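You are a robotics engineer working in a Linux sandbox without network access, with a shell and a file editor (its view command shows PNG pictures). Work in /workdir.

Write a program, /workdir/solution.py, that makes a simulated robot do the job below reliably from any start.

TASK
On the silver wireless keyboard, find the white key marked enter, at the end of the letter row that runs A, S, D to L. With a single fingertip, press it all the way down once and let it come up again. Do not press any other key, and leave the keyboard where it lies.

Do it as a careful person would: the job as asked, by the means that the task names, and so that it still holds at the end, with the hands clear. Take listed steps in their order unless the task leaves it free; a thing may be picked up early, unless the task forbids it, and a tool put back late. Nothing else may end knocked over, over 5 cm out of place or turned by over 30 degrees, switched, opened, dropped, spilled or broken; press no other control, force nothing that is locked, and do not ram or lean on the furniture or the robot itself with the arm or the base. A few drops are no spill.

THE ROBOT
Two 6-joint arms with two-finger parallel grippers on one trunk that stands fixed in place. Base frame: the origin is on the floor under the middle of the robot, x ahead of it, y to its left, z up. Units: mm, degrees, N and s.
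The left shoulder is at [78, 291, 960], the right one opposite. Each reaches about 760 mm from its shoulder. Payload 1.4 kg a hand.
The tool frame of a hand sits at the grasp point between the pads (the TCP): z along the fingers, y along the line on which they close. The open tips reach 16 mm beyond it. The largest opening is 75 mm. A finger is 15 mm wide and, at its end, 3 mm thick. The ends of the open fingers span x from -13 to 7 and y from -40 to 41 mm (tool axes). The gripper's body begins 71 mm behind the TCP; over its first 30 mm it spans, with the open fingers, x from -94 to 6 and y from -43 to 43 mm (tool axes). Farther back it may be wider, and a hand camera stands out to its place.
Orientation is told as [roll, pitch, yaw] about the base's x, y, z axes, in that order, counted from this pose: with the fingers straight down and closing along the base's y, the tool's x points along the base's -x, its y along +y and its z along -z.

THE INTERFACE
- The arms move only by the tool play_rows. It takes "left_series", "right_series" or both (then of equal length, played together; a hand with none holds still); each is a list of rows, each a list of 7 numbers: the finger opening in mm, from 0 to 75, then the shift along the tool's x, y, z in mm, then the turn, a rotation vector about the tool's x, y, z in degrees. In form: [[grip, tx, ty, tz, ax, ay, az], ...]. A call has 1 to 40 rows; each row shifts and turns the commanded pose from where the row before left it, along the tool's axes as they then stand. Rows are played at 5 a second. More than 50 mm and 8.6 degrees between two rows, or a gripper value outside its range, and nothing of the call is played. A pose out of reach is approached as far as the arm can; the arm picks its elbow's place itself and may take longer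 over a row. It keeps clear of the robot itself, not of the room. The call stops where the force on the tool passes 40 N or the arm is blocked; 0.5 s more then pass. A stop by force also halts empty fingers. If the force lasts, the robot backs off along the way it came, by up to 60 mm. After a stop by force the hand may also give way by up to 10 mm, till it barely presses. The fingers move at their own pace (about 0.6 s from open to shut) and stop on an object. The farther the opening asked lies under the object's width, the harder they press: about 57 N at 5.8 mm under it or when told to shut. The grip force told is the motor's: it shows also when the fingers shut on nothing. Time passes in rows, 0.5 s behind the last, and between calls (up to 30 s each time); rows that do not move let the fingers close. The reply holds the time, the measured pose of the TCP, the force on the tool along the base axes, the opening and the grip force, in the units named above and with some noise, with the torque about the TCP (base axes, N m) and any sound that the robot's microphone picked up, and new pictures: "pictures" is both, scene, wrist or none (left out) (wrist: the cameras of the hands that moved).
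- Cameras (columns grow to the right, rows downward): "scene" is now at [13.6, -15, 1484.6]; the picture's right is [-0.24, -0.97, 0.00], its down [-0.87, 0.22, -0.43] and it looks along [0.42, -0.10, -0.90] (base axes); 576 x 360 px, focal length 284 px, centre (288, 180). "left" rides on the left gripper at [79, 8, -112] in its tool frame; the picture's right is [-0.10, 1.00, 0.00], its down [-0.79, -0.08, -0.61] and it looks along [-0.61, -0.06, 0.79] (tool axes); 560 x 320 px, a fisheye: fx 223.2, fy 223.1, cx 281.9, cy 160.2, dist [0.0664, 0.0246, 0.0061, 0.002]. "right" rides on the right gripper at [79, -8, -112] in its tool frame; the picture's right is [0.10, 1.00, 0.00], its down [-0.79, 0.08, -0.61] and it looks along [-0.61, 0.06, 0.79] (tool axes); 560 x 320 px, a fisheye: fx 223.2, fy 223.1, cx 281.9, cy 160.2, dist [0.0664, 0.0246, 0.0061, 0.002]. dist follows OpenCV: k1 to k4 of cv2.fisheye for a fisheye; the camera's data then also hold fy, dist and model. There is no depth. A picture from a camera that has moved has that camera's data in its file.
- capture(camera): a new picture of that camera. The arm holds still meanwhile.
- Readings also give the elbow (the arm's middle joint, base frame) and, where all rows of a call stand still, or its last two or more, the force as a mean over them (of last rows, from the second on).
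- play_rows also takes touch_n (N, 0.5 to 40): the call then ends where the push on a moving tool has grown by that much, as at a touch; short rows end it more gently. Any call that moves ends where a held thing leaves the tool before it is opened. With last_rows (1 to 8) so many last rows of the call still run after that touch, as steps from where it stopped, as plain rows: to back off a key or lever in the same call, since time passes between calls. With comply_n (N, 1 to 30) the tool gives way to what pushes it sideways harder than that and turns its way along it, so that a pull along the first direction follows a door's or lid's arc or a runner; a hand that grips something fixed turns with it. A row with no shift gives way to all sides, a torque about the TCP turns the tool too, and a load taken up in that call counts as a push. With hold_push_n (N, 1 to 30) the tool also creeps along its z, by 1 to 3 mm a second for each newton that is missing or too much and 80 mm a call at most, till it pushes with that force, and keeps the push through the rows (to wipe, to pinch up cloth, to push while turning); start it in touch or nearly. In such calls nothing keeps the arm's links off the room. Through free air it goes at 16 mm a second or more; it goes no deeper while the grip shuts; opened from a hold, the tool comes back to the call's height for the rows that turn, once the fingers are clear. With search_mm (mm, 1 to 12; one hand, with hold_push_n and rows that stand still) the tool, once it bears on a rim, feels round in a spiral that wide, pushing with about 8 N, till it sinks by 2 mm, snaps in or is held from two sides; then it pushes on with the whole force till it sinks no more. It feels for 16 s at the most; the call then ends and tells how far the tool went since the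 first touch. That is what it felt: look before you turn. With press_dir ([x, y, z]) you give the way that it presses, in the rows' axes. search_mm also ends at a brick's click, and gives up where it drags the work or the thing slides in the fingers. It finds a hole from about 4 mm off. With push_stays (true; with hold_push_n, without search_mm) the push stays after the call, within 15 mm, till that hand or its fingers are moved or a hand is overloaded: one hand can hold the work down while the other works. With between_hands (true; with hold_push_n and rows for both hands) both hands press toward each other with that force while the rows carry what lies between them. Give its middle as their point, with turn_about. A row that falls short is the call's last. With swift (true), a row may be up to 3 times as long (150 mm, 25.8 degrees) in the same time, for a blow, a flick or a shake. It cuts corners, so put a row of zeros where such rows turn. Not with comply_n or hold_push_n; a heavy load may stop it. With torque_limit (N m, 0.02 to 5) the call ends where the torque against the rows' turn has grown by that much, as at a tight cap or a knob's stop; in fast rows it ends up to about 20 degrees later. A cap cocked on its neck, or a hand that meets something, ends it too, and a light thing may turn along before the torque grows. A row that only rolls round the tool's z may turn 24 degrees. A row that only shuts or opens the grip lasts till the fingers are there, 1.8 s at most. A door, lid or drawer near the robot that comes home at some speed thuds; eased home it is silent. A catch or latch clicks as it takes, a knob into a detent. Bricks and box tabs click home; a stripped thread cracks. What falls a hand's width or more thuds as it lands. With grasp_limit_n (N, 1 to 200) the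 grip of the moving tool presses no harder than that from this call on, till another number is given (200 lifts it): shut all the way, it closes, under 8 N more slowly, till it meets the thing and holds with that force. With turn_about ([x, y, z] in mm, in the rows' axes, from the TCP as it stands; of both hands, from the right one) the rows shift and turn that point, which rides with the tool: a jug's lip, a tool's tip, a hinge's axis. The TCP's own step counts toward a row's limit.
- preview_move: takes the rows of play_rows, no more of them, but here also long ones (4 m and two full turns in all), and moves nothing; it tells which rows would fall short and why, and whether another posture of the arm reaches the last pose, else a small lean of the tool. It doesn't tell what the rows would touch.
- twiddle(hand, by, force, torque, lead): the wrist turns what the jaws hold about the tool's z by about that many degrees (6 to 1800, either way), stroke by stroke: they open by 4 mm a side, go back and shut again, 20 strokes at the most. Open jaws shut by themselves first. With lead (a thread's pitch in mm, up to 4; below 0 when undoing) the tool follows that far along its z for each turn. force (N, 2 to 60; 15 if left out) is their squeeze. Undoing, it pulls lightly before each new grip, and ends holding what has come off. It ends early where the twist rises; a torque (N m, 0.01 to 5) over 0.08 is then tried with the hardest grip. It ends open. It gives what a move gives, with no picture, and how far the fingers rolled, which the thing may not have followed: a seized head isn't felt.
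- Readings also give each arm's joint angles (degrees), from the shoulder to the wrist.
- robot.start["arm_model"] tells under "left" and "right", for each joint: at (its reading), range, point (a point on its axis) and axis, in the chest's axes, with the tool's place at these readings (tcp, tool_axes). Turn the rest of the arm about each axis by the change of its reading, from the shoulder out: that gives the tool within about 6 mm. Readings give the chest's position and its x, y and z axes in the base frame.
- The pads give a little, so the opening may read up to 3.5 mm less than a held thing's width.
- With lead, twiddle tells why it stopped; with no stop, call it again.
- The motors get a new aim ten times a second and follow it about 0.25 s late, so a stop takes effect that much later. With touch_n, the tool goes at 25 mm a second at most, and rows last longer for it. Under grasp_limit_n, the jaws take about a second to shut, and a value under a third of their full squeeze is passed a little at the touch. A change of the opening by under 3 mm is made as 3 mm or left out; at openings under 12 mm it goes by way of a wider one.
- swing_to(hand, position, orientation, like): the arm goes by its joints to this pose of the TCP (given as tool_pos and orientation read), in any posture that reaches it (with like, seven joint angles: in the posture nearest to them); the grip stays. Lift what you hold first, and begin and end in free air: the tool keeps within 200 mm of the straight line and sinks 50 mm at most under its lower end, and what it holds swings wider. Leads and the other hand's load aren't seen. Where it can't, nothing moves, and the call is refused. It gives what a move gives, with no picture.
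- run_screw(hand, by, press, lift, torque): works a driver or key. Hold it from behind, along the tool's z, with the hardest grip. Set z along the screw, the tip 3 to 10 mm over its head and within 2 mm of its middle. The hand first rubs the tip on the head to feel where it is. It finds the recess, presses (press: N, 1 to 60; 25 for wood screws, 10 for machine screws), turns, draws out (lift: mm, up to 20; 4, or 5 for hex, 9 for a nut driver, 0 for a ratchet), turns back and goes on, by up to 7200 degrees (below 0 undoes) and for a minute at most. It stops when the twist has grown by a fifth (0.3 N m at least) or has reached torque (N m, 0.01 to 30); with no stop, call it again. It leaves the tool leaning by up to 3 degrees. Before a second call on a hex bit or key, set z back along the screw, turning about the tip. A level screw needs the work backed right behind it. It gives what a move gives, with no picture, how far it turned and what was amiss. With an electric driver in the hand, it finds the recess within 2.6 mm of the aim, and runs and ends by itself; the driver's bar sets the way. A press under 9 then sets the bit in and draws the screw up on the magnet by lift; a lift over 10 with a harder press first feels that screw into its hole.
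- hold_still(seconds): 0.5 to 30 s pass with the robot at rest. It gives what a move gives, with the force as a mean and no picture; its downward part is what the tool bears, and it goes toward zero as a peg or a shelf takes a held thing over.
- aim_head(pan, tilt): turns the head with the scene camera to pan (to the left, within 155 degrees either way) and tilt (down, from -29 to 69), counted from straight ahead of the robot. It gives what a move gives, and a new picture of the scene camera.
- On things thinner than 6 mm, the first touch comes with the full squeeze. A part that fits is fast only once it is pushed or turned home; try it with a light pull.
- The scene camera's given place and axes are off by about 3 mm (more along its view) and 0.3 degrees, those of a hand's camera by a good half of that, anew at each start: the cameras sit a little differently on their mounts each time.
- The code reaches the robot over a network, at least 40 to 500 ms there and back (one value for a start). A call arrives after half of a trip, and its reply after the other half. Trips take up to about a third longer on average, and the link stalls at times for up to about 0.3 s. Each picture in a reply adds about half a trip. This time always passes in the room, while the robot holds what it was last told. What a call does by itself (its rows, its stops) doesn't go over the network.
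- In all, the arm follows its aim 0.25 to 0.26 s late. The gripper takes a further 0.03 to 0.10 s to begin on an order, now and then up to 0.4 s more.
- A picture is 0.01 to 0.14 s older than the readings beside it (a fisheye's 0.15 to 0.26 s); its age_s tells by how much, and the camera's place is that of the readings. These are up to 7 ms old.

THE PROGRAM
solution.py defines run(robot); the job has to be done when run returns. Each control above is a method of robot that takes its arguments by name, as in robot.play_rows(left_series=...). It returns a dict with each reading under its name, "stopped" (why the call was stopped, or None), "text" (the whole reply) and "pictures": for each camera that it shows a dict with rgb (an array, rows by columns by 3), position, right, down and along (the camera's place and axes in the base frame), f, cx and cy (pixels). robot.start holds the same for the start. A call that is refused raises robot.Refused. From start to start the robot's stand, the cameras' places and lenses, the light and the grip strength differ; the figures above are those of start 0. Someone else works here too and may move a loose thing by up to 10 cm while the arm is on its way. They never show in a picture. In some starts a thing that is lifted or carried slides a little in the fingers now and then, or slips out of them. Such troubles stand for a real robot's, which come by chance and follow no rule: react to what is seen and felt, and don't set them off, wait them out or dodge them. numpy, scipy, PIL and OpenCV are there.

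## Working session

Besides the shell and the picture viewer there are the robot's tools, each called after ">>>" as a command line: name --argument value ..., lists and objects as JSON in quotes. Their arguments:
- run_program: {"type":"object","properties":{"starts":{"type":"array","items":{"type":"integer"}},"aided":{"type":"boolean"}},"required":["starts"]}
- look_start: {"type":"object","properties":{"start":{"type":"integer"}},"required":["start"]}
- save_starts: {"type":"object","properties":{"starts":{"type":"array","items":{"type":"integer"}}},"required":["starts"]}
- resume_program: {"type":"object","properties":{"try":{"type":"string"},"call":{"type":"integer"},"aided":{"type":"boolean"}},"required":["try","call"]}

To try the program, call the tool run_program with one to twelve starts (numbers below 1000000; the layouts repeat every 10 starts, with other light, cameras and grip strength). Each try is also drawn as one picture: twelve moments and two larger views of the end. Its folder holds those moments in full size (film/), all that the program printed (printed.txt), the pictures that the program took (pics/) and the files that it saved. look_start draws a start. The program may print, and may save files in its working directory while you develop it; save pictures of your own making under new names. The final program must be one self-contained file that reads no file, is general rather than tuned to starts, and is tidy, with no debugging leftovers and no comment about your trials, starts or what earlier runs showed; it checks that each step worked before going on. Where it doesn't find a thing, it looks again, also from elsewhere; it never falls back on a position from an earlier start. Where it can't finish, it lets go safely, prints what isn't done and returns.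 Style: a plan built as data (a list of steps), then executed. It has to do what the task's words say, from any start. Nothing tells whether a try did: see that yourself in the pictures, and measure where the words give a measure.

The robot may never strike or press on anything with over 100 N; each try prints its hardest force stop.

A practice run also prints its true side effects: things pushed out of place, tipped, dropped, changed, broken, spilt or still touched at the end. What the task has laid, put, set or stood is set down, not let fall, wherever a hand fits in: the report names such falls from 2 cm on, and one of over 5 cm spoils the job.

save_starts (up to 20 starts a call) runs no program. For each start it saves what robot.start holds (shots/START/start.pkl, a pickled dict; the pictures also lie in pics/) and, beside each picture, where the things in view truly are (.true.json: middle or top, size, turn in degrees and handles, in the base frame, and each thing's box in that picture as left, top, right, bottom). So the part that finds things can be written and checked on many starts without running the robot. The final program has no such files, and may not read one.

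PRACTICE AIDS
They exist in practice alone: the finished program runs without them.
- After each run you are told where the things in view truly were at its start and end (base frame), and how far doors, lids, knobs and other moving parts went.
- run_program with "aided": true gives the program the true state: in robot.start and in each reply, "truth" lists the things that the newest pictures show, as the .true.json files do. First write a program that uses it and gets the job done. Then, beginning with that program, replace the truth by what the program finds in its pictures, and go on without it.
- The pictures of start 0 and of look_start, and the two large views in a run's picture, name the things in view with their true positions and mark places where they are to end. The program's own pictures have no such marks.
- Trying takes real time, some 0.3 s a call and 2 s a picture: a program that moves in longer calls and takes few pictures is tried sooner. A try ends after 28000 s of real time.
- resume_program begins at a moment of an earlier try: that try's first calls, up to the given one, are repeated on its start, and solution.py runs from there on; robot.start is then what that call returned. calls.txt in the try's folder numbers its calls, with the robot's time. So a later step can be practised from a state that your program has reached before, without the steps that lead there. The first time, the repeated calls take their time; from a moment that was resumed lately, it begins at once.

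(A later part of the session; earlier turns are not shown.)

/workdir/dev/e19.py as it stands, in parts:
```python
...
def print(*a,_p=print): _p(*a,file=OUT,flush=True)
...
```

```bash
cd /workdir && cat solution.py
```

```text
"""Tap the enter key of the compact keyboard once, with a single fingertip.

The keyboard is found by its pattern of keys, first with the head camera and then with the camera
of the pressing hand. That hand stays open and leans forward, so that only its lower finger can
touch. It is steered over the key by sight, sinks slowly on an arc led by the shoulder, so that it
neither bounces nor drags the keyboard, and springs back at once, so that the key cannot chatter.
The key's click confirms the press.

Units: mm and degrees. Keyboard axes: u to the right along the rows, v away from the typist and
w up, counted from the middle of the enter key.
"""
import itertools

import cv2
import numpy as np
from scipy.ndimage import gaussian_filter1d, map_coordinates
from scipy.optimize import least_squares
from scipy.spatial.transform import Rotation

# The keyboard: each row's depth and key widths in pitches, from the space bar's row to the back.
KEY_ROWS = [
    (1.0, [1.5, 1.5, 8, 1, 1, 1]),
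    (1.0, [2.25] + [1] * 10 + [1.75]),
    (1.0, [1.75] + [1] * 10 + [2.25]),  # caps, A S D F G H J K L ; enter
    (1.0, [1.5] + [1] * 11 + [1.5]),
    (1.0, [1] * 12 + [2]),
    (0.6, [1] * 14),
]
ENTER_ROW = 2
KEY_PITCH, ROW_PITCH, KEY_GAP = 19.5, 18.75, 3.0
KEY_TOP, KEY_TRAVEL = 1.6, 1.6  # the tops stand this far over the dark gaps, and sink this far
KEY_SLOPE = 4.0

# The hand: the end of the pressing finger in tool axes, and its outline (y, z) about that end.
OPENING = 75.0
FINGERTIP = np.array([6.0, -39.2, 16.0])
FINGER_OUTLINE = np.array([[-3.6, -15.0], [-1.2, -0.8], [1.2, -0.8], [5.4, -15.0]])
FINGERS_DOWN = np.diag([-1.0, 1.0, -1.0])
SHOULDER, ELBOW = 1, 3
STROKE_SHARES = {SHOULDER: 0.75, ELBOW: 0.25}  # each joint's part in the fingertip's descent
PARKED = {"left": [290.0, 320.0, 1000.0], "right": [290.0, -300.0, 1000.0]}

# The search: the middle of the space in the arms' reach, and the views to try on it.
WORKSPACE = np.array([550.0, 0.0, 750.0])
LOOKS = [("scene", (0, 54)), ("scene", (14, 48)), ("scene", (-14, 60)),
         ("left", (400, 130, 930)), ("right", (400, -130, 930))]
MAP_STEP = 2.0
CHANCE_MATCH, MIN_MATCH = 30.0, 12.0  # what clutter scores at best, and the lead needed over it

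# The press: heights of the fingertip over the key, and where on the key it has to land (u, v).
FIRST_LOOK, LINE_UP_FROM, HOVER, TOO_LOW = 95.0, 45.0, 13.0, 6.0
AIM, AIM_WITHIN, LAND_WITHIN = np.array([[1.5, 1.0], [4.0, 2.0], [7.0, 3.0]])
OVERTRAVEL = 15.0  # the soft joints turn this into a push of a few newtons
PRESS_STEP, PRESS_ROWS = 1.4, 36
RELEASE_STEP, LIFT = 80.0, 50.0
ATTEMPTS = 4

# The postures, best first: the hand's lean, and the least bend of the elbow. A straight arm is
# unsteady, and a flat finger can catch on the key. Headings are counted from the keyboard's.
POSTURES = [(35, 55), (40, 55), (45, 55), (45, 42), (50, 42), (50, 30)]
HEADINGS = (10, 22, -5, -20)


class StepFailed(Exception):
    """A step's check did not hold."""


# ---------------------------------------------------------------- geometry

def euler(order, angles):
    return Rotation.from_euler(order, angles, degrees=True).as_matrix()


def rotation(vector):
    return Rotation.from_rotvec(vector, degrees=True).as_matrix()


def rotation_vector(matrix):
    return Rotation.from_matrix(matrix).as_rotvec(degrees=True)


class Frame:
    """An origin and three axes (the columns of a matrix)."""

    def __init__(self, origin, axes):
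        self.origin, self.axes = np.asarray(origin, float), np.asarray(axes, float)

    def out(self, points):
        return np.asarray(points) @ self.axes.T + self.origin

    def into(self, points):
        return (np.asarray(points) - self.origin) @ self.axes

    def step_to(self, other):
        """The shift and turn, in this frame's axes, that lead to the other frame."""
        return np.r_[self.into(other.origin), rotation_vector(self.axes.T @ other.axes)]

    def stepped(self, step):
        return Frame(self.out(step[:3]), self.axes @ rotation(step[3:]))

    def shifted(self, shift):
        return Frame(self.origin + shift, self.axes)


def lying_axes(yaw):
    """The axes of a keyboard on a level top; at yaw 0 it faces the robot."""
    return euler("z", yaw - 90) @ euler("x", KEY_SLOPE)


def yaw_of(board):
    return np.degrees(np.arctan2(board.axes[0, 0], -board.axes[1, 0]))


def plane_grid(low, high, step):
    u, v = np.meshgrid(np.arange(low[0], high[0], step), np.arange(low[1], high[1], step))
    return np.stack([u, v, np.zeros_like(u)], -1)


def blur(image, sigma):
    return cv2.GaussianBlur(image.astype(np.float32), (0, 0), sigma)


# ---------------------------------------------------------------- sight

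class View:
    """A picture that can be sampled at points of the base frame."""

    def __init__(self, picture):
        self.data = picture
        axes = np.c_[picture["right"], picture["down"], picture["along"]]
        self.camera = Frame(picture["position"], Rotation.from_matrix(axes).as_matrix())
        self.grey = picture["rgb"].astype(np.float32).mean(2)

    def sample(self, points):
        """The brightness at the points; NaN outside the picture."""
        x, y, z = np.moveaxis(self.camera.into(points), -1, 0)
        data = self.data
        if data.get("model") == "fisheye":
            radius = np.hypot(x, y) + 1e-9
            angle = np.arctan2(radius, z)
            scale = angle * np.polyval([*data["dist"][::-1], 1], angle ** 2) / radius
        else:
            scale = 1 / np.maximum(z, 1e-3)
        rows = data["cy"] + data.get("fy", data["f"]) * scale * y
        columns = data["cx"] + data["f"] * scale * x
        return map_coordinates(self.grey, [rows, columns], order=1, cval=np.nan)

    def detail(self, points):
        """The fine detail on a grid of points, evened out for light; and where they are in view."""
        grey = self.sample(points)
        seen = np.isfinite(grey)
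        level = np.log(np.nan_to_num(grey) + 20) * seen
        mean = blur(level, 5 / MAP_STEP) / (blur(seen, 5 / MAP_STEP) + 1e-6)
        fine = blur((level - mean) * seen, 1 / MAP_STEP)
        return fine / np.sqrt(blur(fine ** 2, 8 / MAP_STEP) + 0.02 ** 2), seen.astype(np.float32)


class KeyPattern:
    """White keys between dark gaps: finds where this pattern lies in a view."""

    HALF_SIZE, FINE_STEP = 165.0, 0.5

    def __init__(self):
        cells, front = [], -(ENTER_ROW + 0.5) * ROW_PITCH
        home = KEY_ROWS[ENTER_ROW][1]
        for depth, widths in KEY_ROWS:
            edges = (np.cumsum([0] + widths) - sum(home) + home[-1] / 2) * KEY_PITCH
            cells += [(a, front, b, front + depth * ROW_PITCH) for a, b in zip(edges, edges[1:])]
            front += depth * ROW_PITCH
        cells = np.array(cells)
        low, high = cells[:, :2].min(0), cells[:, 2:].max(0)
        self.middle = np.r_[(low + high) / 2, 0]

        gaps = [(u, (v0 + v1) / 2, 0, 1, 0, 0) for u, v0, _, v1 in cells if u > low[0]]
        gaps += [(u, v, 0, 0, 1, 0) for v in np.unique(cells[:, 1])[1:]
                 for u in np.arange(low[0] + 9, high[0] - 6, 12)]
        self.gap_at, self.gap_across = np.hsplit(np.array(gaps), 2)

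        self.square = plane_grid([-self.HALF_SIZE] * 2, [self.HALF_SIZE] * 2, MAP_STEP)
        ticks = np.arange(-self.HALF_SIZE, self.HALF_SIZE, self.FINE_STEP)
        u, v = ticks + self.middle[0], ticks + self.middle[1]
        image = np.full((len(v), len(u)), 0.8)
        layers = [([np.r_[low, high]], 5.0, 0.55), (cells, 0.5, 0.0), (cells, -KEY_GAP / 2, 1.0)]
        for boxes, grow, shade in layers:
            for u0, v0, u1, v1 in boxes:
                image[np.ix_((v > v0 - grow) & (v < v1 + grow),
                             (u > u0 - grow) & (u < u1 + grow))] = shade
        self.image = blur(image, 1.5 / self.FINE_STEP) - blur(image, 5 / self.FINE_STEP)

    def template(self, yaw):
        at = (self.square @ euler("z", yaw) + self.HALF_SIZE) / self.FINE_STEP
        image = map_coordinates(self.image, [at[..., 1], at[..., 0]], order=1)
        return image / np.linalg.norm(image)

    def search(self, view, guess, reach, yaws, heights):
        """The best match, and its keyboard frame, within `reach` of a guess."""
        templates = [(yaw, self.template(yaw)) for yaw in yaws]
        grid = plane_grid([-reach - self.HALF_SIZE] * 2, [reach + self.HALF_SIZE] * 2, MAP_STEP)
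        ray = guess.origin - view.camera.origin
        best = -np.inf, guess
        for height in heights:
            along_ray = ray * height / (ray @ guess.axes[:, 2])
            plane = Frame(guess.out(self.middle) + along_ray, guess.axes)
            detail, seen = view.detail(plane.out(grid))
            for yaw, template in templates:
                agreement = cv2.matchTemplate(detail, template, cv2.TM_CCORR)
                share_in_view = cv2.matchTemplate(seen, template ** 2, cv2.TM_CCORR)
                _, match, _, at = cv2.minMaxLoc(agreement - CHANCE_MATCH * share_in_view)
                if match > best[0]:
                    middle = plane.stepped([*(np.array(at) * MAP_STEP - reach), 0, 0, 0, yaw])
                    best = match, Frame(middle.out(-self.middle), middle.axes)
        return best

    def find_gaps(self, view, board, span):
        """Where each gap shows within `span` of its place; which are found, and which in view."""
        step, flank = 0.25, 12
        across = np.arange(-span - step * flank, span + step * (flank + 0.5), step)
        lengthwise = np.linspace(-4, 4, 9)[:, None] * np.cross(self.gap_across, [0, 0, 1])[:, None]
        lines = self.gap_at[:, None] + across[:, None] * self.gap_across[:, None]
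        profiles = view.sample(board.out(lines[:, :, None] + lengthwise[:, None])).mean(2)
        in_view = np.isfinite(profiles).all(1)
        profiles = gaussian_filter1d(np.nan_to_num(profiles), 3, axis=1)
        centre = profiles[:, flank:-flank]
        before, after = profiles[:, :-2 * flank], profiles[:, 2 * flank:]
        dark = centre < 0.97 * np.minimum(before, after) - 2
        dip = ((before + after) / 2 - centre) * dark
        weight = np.maximum(dip - 0.8 * dip.max(1, keepdims=True), 0)
        offset = weight @ across[flank:-flank] / (weight.sum(1) + 1e-9)
        return self.gap_at + offset[:, None] * self.gap_across, in_view & dark.any(1), in_view

    def refine(self, view, board):
        """The frame fitted to the gaps; which gaps it fits, and which are in view."""
        for span in (5.0, 4.0, 3.0, 2.5):
            points, found, in_view = self.find_gaps(view, board, span)
            if found.sum() < 15:
                return board, np.zeros_like(found), in_view
            rays = board.out(points) - view.camera.origin

            def misses(step):
                frame = board.stepped(step)
                eye, sight = frame.into(view.camera.origin), rays @ frame.axes
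                hits = eye - sight * eye[2] / sight[:, 2:]
                return ((hits - self.gap_at) * self.gap_across).sum(1) * found

            fit = least_squares(misses, np.zeros(6), loss="cauchy", f_scale=span / 6)
            board = board.stepped(fit.x)
        return board, found & (np.abs(fit.fun) < 1), in_view


class FingerFinder:
    """Finds the dark fingertip in a hand's pictures, which cancels the camera's mounting error."""

    SHIFTS = plane_grid([-5, -8], [5.1, 8.1], 0.2)[..., [2, 0, 1]].reshape(-1, 3)

    def __init__(self):
        points, outward = [], []
        for a, b in zip(FINGER_OUTLINE, FINGER_OUTLINE[1:]):
            y, z = (b - a) / np.linalg.norm(b - a)
            points += [[0, *point] for point in np.linspace(a, b, 8)]
            outward += [[0, -z, y]] * 8
        self.outline, self.outward = FINGERTIP + points, np.array(outward)
        self.contrast = np.zeros(len(self.SHIFTS))

    def update(self, view, tool):
        """The fingertip in tool axes, by all pictures so far; as built while it is too faint."""
        edge = self.outline + self.SHIFTS[:, None]
        outside, inside = (np.log(view.sample(tool.out(edge + side * self.outward)) + 20)
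                           for side in (0.9, -0.9))
        self.contrast += (outside - inside).mean(1)
        if self.contrast.max() < 0.15:
            return FINGERTIP
        shift = self.SHIFTS[self.contrast.argmax()]
        ray = FINGERTIP - tool.into(view.camera.origin)
        return FINGERTIP + shift - ray * (shift @ ray) / (ray @ ray)


# ---------------------------------------------------------------- the arms

class ArmModel:
    """One arm's joints, from the robot's own description."""

    def __init__(self, start, hand):
        self.model = start["arm_model"][hand]
        self.chest = Frame(start["chest position"], np.transpose(start["chest axes"]))
        self.limits = np.array(self.model["range"], float)
        self.moving = self.limits[:, 0] < self.limits[:, 1]

    def tool(self, joints):
        model = self.model
        origin, axes = np.array(model["tcp"]), np.transpose(model["tool_axes"])
        turns = rotation(np.array(model["axis"]) * (joints - np.array(model["at"]))[:, None])
        for turn, point in zip(turns[::-1], np.array(model["point"])[::-1]):
            origin, axes = point + turn @ (origin - point), turn @ axes
        return Frame(self.chest.out(origin), self.chest.axes @ axes)

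    def solve(self, goal):
        """Joint angles for a tool pose, well inside their ranges; None where there are none."""
        joints = np.array(self.model["at"], float)
        low, high = (self.limits[self.moving] + [8, -8]).T

        def miss(angles):
            joints[self.moving] = angles
            return self.tool(joints).step_to(goal) * [1, 1, 1, 3, 3, 3]

        first = np.clip(joints[self.moving], low, high)
        fit = least_squares(miss, first, bounds=(low, high), max_nfev=40)
        return joints if np.linalg.norm(miss(fit.x)) < 1 else None

    def lowered(self, tool, joints, drop):
        """The tool's pose once the fingertip has sunk by `drop` along the stroke's arc."""
        here, turned = self.tool(joints), np.array(joints)
        for joint, share in STROKE_SHARES.items():
            nudged = self.tool(joints + 0.1 * np.eye(len(joints))[joint])
            sink_per_degree = (here.out(FINGERTIP) - nudged.out(FINGERTIP))[2] / 0.1
            turned[joint] += drop * share / sink_per_degree
        return tool.stepped(here.step_to(self.tool(turned)))


def straight_path(start, goal, rows):
    return [start.stepped(part * start.step_to(goal)) for part in np.linspace(0, 1, rows + 1)]


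class Job:
    """The robot, and what is known of the keyboard and the pressing hand."""

    def __init__(self, robot):
        self.robot, self.reading = robot, robot.start
        self.arms = {hand: ArmModel(robot.start, hand) for hand in PARKED}
        self.pattern = KeyPattern()
        self.board = None       # the keyboard's frame, as last seen
        self.hand = None        # the pressing hand, while it is out over the keyboard
        self.over_key = None    # that hand's pose for lining up, as a step from the keyboard
        self.finger = None      # finds that hand's fingertip in its pictures
        self.tip = None         # the fingertip in keyboard axes, as last seen
        self.overtravel = OVERTRAVEL
        self.clicks = 0

    def tool(self, hand):
        return Frame(self.reading[f"{hand}_tool_pos"],
                     euler("xyz", self.reading[f"{hand}_orientation"]) @ FINGERS_DOWN)

    def joints(self):
        return np.array(self.reading[f"{self.hand}_joint angles"])

    def lowered(self, drop):
        return self.arms[self.hand].lowered(self.tool(self.hand), self.joints(), drop)

    def play(self, paths, look=False, swift=False):
        """Play a list of poses for each hand, then rest for a sharp picture."""
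        series = {f"{hand}_series": [[OPENING, *a.step_to(b).tolist()]
                                     for a, b in zip(path, path[1:] + path[-1:] * 2)]
                  for hand, path in paths.items()}
        near_keys = self.tip is not None and self.tip[2] < 2 * LINE_UP_FROM / 3
        pictures = "wrist" if look else "none"
        self.reading = self.robot.play_rows(**series, pictures=pictures, swift=swift)
        if near_keys:
            self.clicks += str(self.reading.get("heard")).count("click")
        self.tip = None
        if self.reading["stopped"]:
            raise StepFailed(f"the arm was stopped: {self.reading['stopped']}")

    def move(self, goals, step=30.0, look=False):
        """Take each hand straight to its goal, and check that it got there."""
        ways = [self.tool(hand).step_to(goal).reshape(2, 3) for hand, goal in goals.items()]
        rows = int((np.linalg.norm(ways, axis=2) / [step, 6.0]).max()) + 1
        paths = {hand: straight_path(self.tool(hand), goal, rows) for hand, goal in goals.items()}
        self.play(paths, look)
        for hand, goal in goals.items():
            if np.linalg.norm(self.tool(hand).origin - goal.origin) > 45:
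                raise StepFailed(f"the {hand} hand did not reach its goal")

    def watch(self, turn=3.0, rise=6.0):
        """Fit the keyboard in the pressing hand's picture, and place the fingertip over it."""
        view, tool = View(self.reading["pictures"][self.hand]), self.tool(self.hand)
        board = self.board
        wide = np.arange(-turn, turn + 1, 3), np.arange(-rise, rise + 1, 6)
        for yaws, heights in (wide, ([0], [0])):
            _, board = self.pattern.search(view, board, 130, yaws, heights)
            board, fitted, in_view = self.pattern.refine(view, board)
        round_enter = np.linalg.norm(self.pattern.gap_at, axis=1) < 35
        if fitted.sum() < max(25, 0.85 * in_view.sum()) or fitted[round_enter].mean() < 0.7:
            raise StepFailed("the hand's camera does not show the keys round enter")
        if np.linalg.norm(board.origin - self.board.origin) > 55:
            raise StepFailed("the keyboard is no longer where it was seen")
        self.board = board
        self.tip = board.into(tool.out(self.finger.update(view, tool))) - [0, 0, KEY_TOP]


# ---------------------------------------------------------------- the steps

def park_hands(job):
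    """Lift the pressing hand off the keyboard, and take both hands aside."""
    if job.hand:
        job.move({job.hand: job.lowered(-LIFT)})
        job.hand = None
    job.move({hand: Frame(place, FINGERS_DOWN) for hand, place in PARKED.items()})


def find_keyboard(job):
    """Look with the head, and if need be with the hands, till the key pattern shows."""
    for camera, aim in LOOKS:
        if camera == "scene":
            job.reading = job.robot.aim_head(pan=aim[0], tilt=aim[1])
        else:
            job.move({camera: Frame(aim, FINGERS_DOWN)}, look=True)
        view = View(job.reading["pictures"][camera])
        if camera != "scene":
            park_hands(job)
        level = Frame(WORKSPACE, euler("z", -90))
        _, rough = job.pattern.search(view, level, 340, range(-45, 46, 3), range(-100, 101, 20))
        rough = Frame(rough.origin, lying_axes(yaw_of(rough)))
        match, job.board = job.pattern.search(view, rough, 50, range(-3, 4), range(-24, 25, 6))
        if match > MIN_MATCH:
            return
    raise StepFailed("no camera shows the keyboard")


def choose_posture(job):
    """Pick the hand, lean and heading that reach the key with the most upright finger."""
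    board = Frame(job.board.origin, lying_axes(yaw_of(job.board)))
    hands = ("right", "left") if board.origin[1] < 50 else ("left", "right")
    for (lean, bend), hand, heading in itertools.product(POSTURES, hands, HEADINGS):
        axes = euler("zyz", [-90, -lean, yaw_of(board) + heading]) @ FINGERS_DOWN
        on_key = Frame(board.out([*AIM, KEY_TOP]) - axes @ FINGERTIP, axes)
        joints = job.arms[hand].solve(on_key)
        if joints is not None and joints[ELBOW] > bend:
            job.over_key = board.step_to(job.arms[hand].lowered(on_key, joints, -LINE_UP_FROM))
            job.hand, job.board, job.finger = hand, board, FingerFinder()
            return
    raise StepFailed("the enter key is out of reach")


def come_over_key(job):
    """Bring the hand high over the key, find the key with its camera, and come lower."""
    goal = job.board.stepped(job.over_key)
    job.move({job.hand: goal.shifted([0, 0, FIRST_LOOK - LINE_UP_FROM + 30])})
    job.move({job.hand: goal.shifted([0, 0, FIRST_LOOK - LINE_UP_FROM])}, step=15, look=True)
    level = job.board
    job.watch(turn=12, rise=36)
    way = level.into(goal.out(FINGERTIP)) - [0, 0, KEY_TOP] - job.tip
    job.move({job.hand: job.tool(job.hand).shifted(level.axes @ way)}, step=15, look=True)
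    job.watch()


def line_up(job):
    """Correct by sight till the stroke's arc ends on the key, then sink along that arc."""
    sinking = False
    for _ in range(30):
        if job.clicks:
            raise StepFailed("a key clicked before the tap")
        height, level = job.tip[2], lying_axes(yaw_of(job.board))
        fall = job.lowered(height).out(FINGERTIP) - job.tool(job.hand).out(FINGERTIP)
        miss = AIM - (job.tip + fall @ level)[:2]
        on_course = (np.abs(miss) < (LAND_WITHIN if height < HOVER + 6 else AIM_WITHIN)).all()
        if on_course and sinking and TOO_LOW < height < HOVER + 3:
            return
        if height < (TOO_LOW + 4 if on_course else HOVER):
            goal = job.lowered(-LIFT)
        elif on_course:
            goal = job.lowered(max(0.6 * (height - HOVER), 4.0))
        else:
            drop = 0.6 * (height - HOVER - 8 - np.linalg.norm(miss))
            goal = job.lowered(max(drop, 0.0)).shifted(level @ [*miss, 0])
        shoulder = job.joints()[SHOULDER]
        job.move({job.hand: goal}, step=8, look=True)
        job.watch()
        slack_taken_up = abs(job.joints()[SHOULDER] - shoulder) > 0.15
        sinking = on_course and job.tip[2] < height and slack_taken_up
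    raise StepFailed("the fingertip would not settle over the key")


def tap(job):
    """Press the key to its stop and lift again within one call; its click confirms the press."""
    depth = job.tip[2] + KEY_TRAVEL + job.overtravel
    rows = min(round(depth / PRESS_STEP), PRESS_ROWS)
    drops = [*np.linspace(0, depth, rows + 1), depth, depth - RELEASE_STEP]
    job.play({job.hand: [job.lowered(drop) for drop in drops]}, look=True, swift=True)
    if job.clicks == 0:
        job.overtravel += 6
        raise StepFailed("the key did not click")
    if job.clicks > 1:
        raise StepFailed(f"{job.clicks} clicks were heard instead of one")


def check_release(job):
    """See that the finger is off the key and that the keyboard has stayed."""
    before = job.board
    job.watch()
    if job.tip[2] < TOO_LOW:
        raise StepFailed("the finger is not clear of the key")
    if np.linalg.norm(before.into(job.board.origin)[:2]) > 15:
        raise StepFailed("the keyboard has shifted")


PLAN = [
    ("clear the view", park_hands),
    ("find the keyboard", find_keyboard),
    ("choose a posture", choose_posture),
    ("come over the enter key", come_over_key),
    ("line the fingertip up", line_up),
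    ("tap the key", tap),
    ("check that the key is let go", check_release),
    ("take the hands away", park_hands),
]


def execute(job, plan):
    """Run the steps in order; tell whether all of them held."""
    for name, step in plan:
        try:
            step(job)
        except (StepFailed, job.robot.Refused) as reason:
            print(f"could not {name}: {reason}")
            return False
    return True


def run(robot):
    job = Job(robot)
    for _ in range(ATTEMPTS):
        if execute(job, PLAN):
            print("done: enter was pressed once and let up")
            return
        if job.clicks:
            break
    execute(job, PLAN[-1:])
    print("not confirmed: a key clicked, so none is pressed again" if job.clicks
          else "not done: enter has not been pressed")
```

```bash
cd /workdir && ls runs/025_start4310 runs/025_start4310/film; for d in runs/025_*; do echo "== $d: $(cat $d/printed.txt)"; done
python3 - <<'E'
from PIL import Image
import glob,os
ims=[]
for d in sorted(glob.glob('/workdir/runs/025_*')):
    fs=sorted(glob.glob(d+'/film/*'))
    im=Image.open(fs[-1]).convert('RGB'); im.thumbnail((480,360)); ims.append(im)
w=max(i.width for i in ims); h=max(i.height for i in ims)
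M=Image.new('RGB',(w*4,h*3))
for k,i in enumerate(ims): M.paste(i,((k%4)*w,(k//4)*h))
M.save('/workdir/dev/end_025.png'); print(M.size)
E
```

```text
runs/025_start4310:
calls.txt
film
film.png
pics
printed.txt
solution.py

runs/025_start4310/film:
00_0s.png
01_3s.png
02_3s.png
03_8s.png
04_8s.png
05_15s.png
06_15s.png
07_24s.png
08_24s.png
09_29s.png
10_29s.png
11_29s.png
== runs/025_start1259: done: enter was pressed once and let up
== runs/025_start26654: done: enter was pressed once and let up
== runs/025_start317716: done: enter was pressed once and let up
== runs/025_start4310: done: enter was pressed once and let up
== runs/025_start44498: done: enter was pressed once and let up
== runs/025_start58121: done: enter was pressed once and let up
== runs/025_start6087: done: enter was pressed once and let up
== runs/025_start702: done: enter was pressed once and let up
== runs/025_start835: done: enter was pressed once and let up
== runs/025_start91343: done: enter was pressed once and let up
(1920, 900)
```

View /workdir/dev/end_025.png

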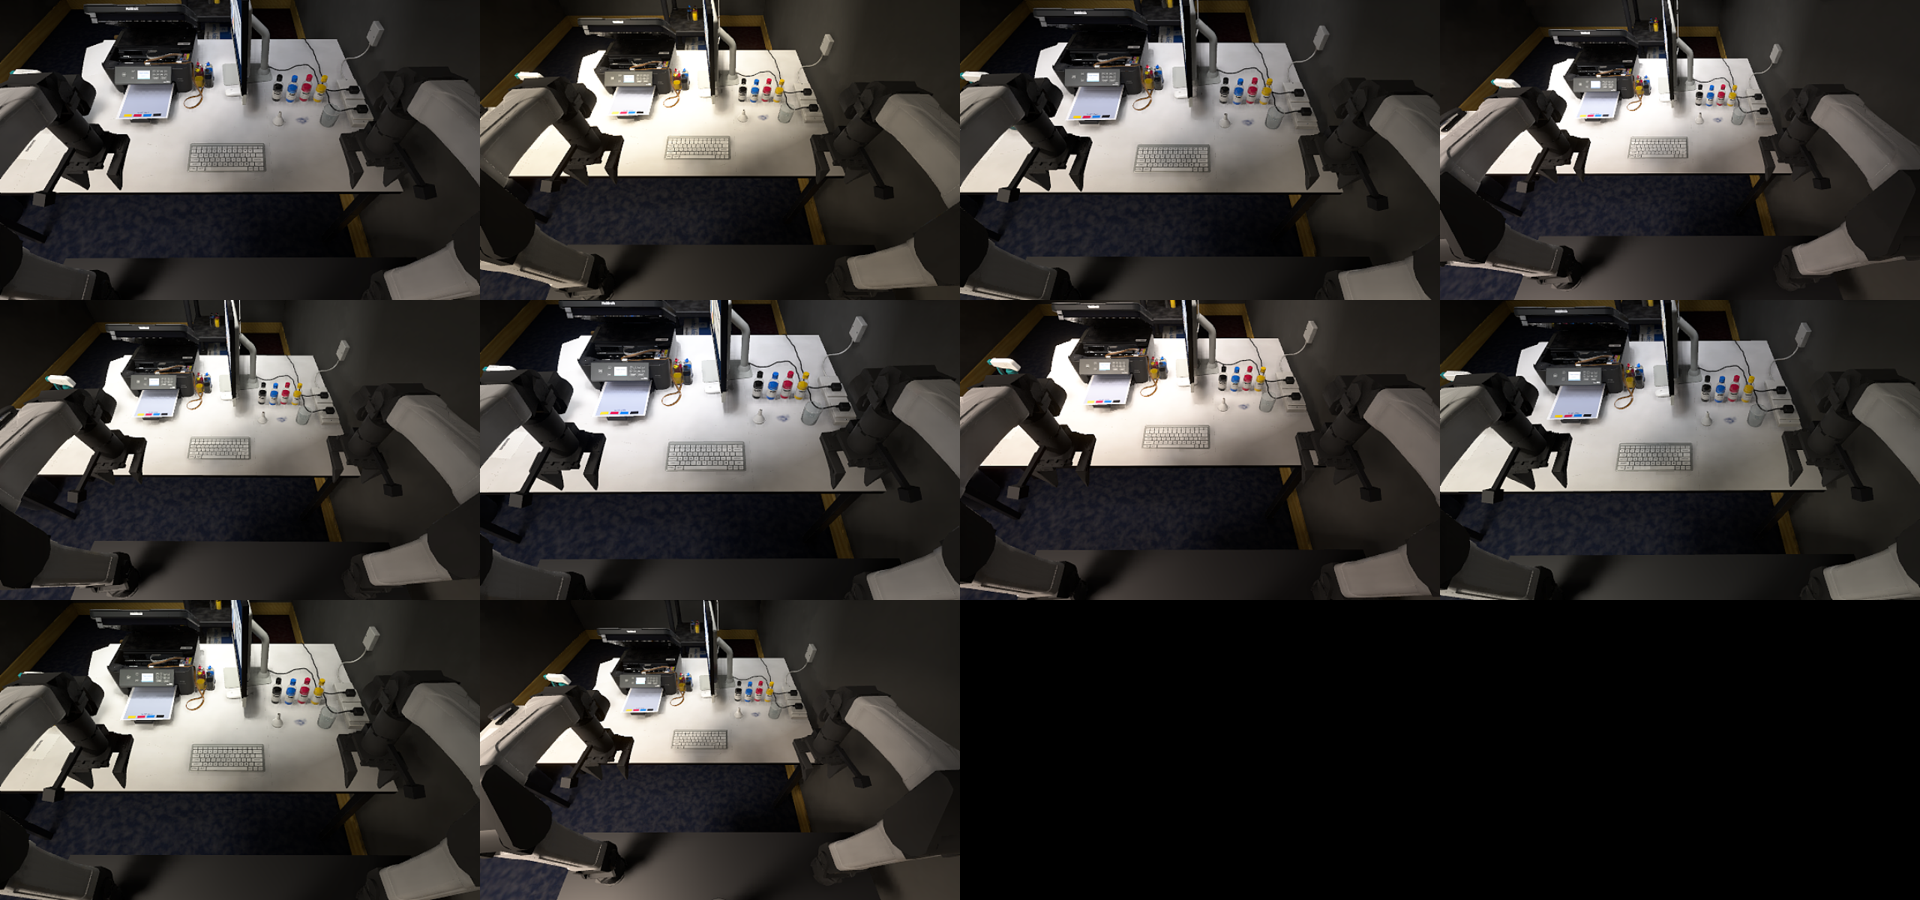

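```bash
cd /workdir && md5sum runs/025_*/solution.py runs/023_*/solution.py | awk '{print $1}' | sort | uniq -c
```

```text
     20 6c18e8c16d17470a439c8ded129ed501
```

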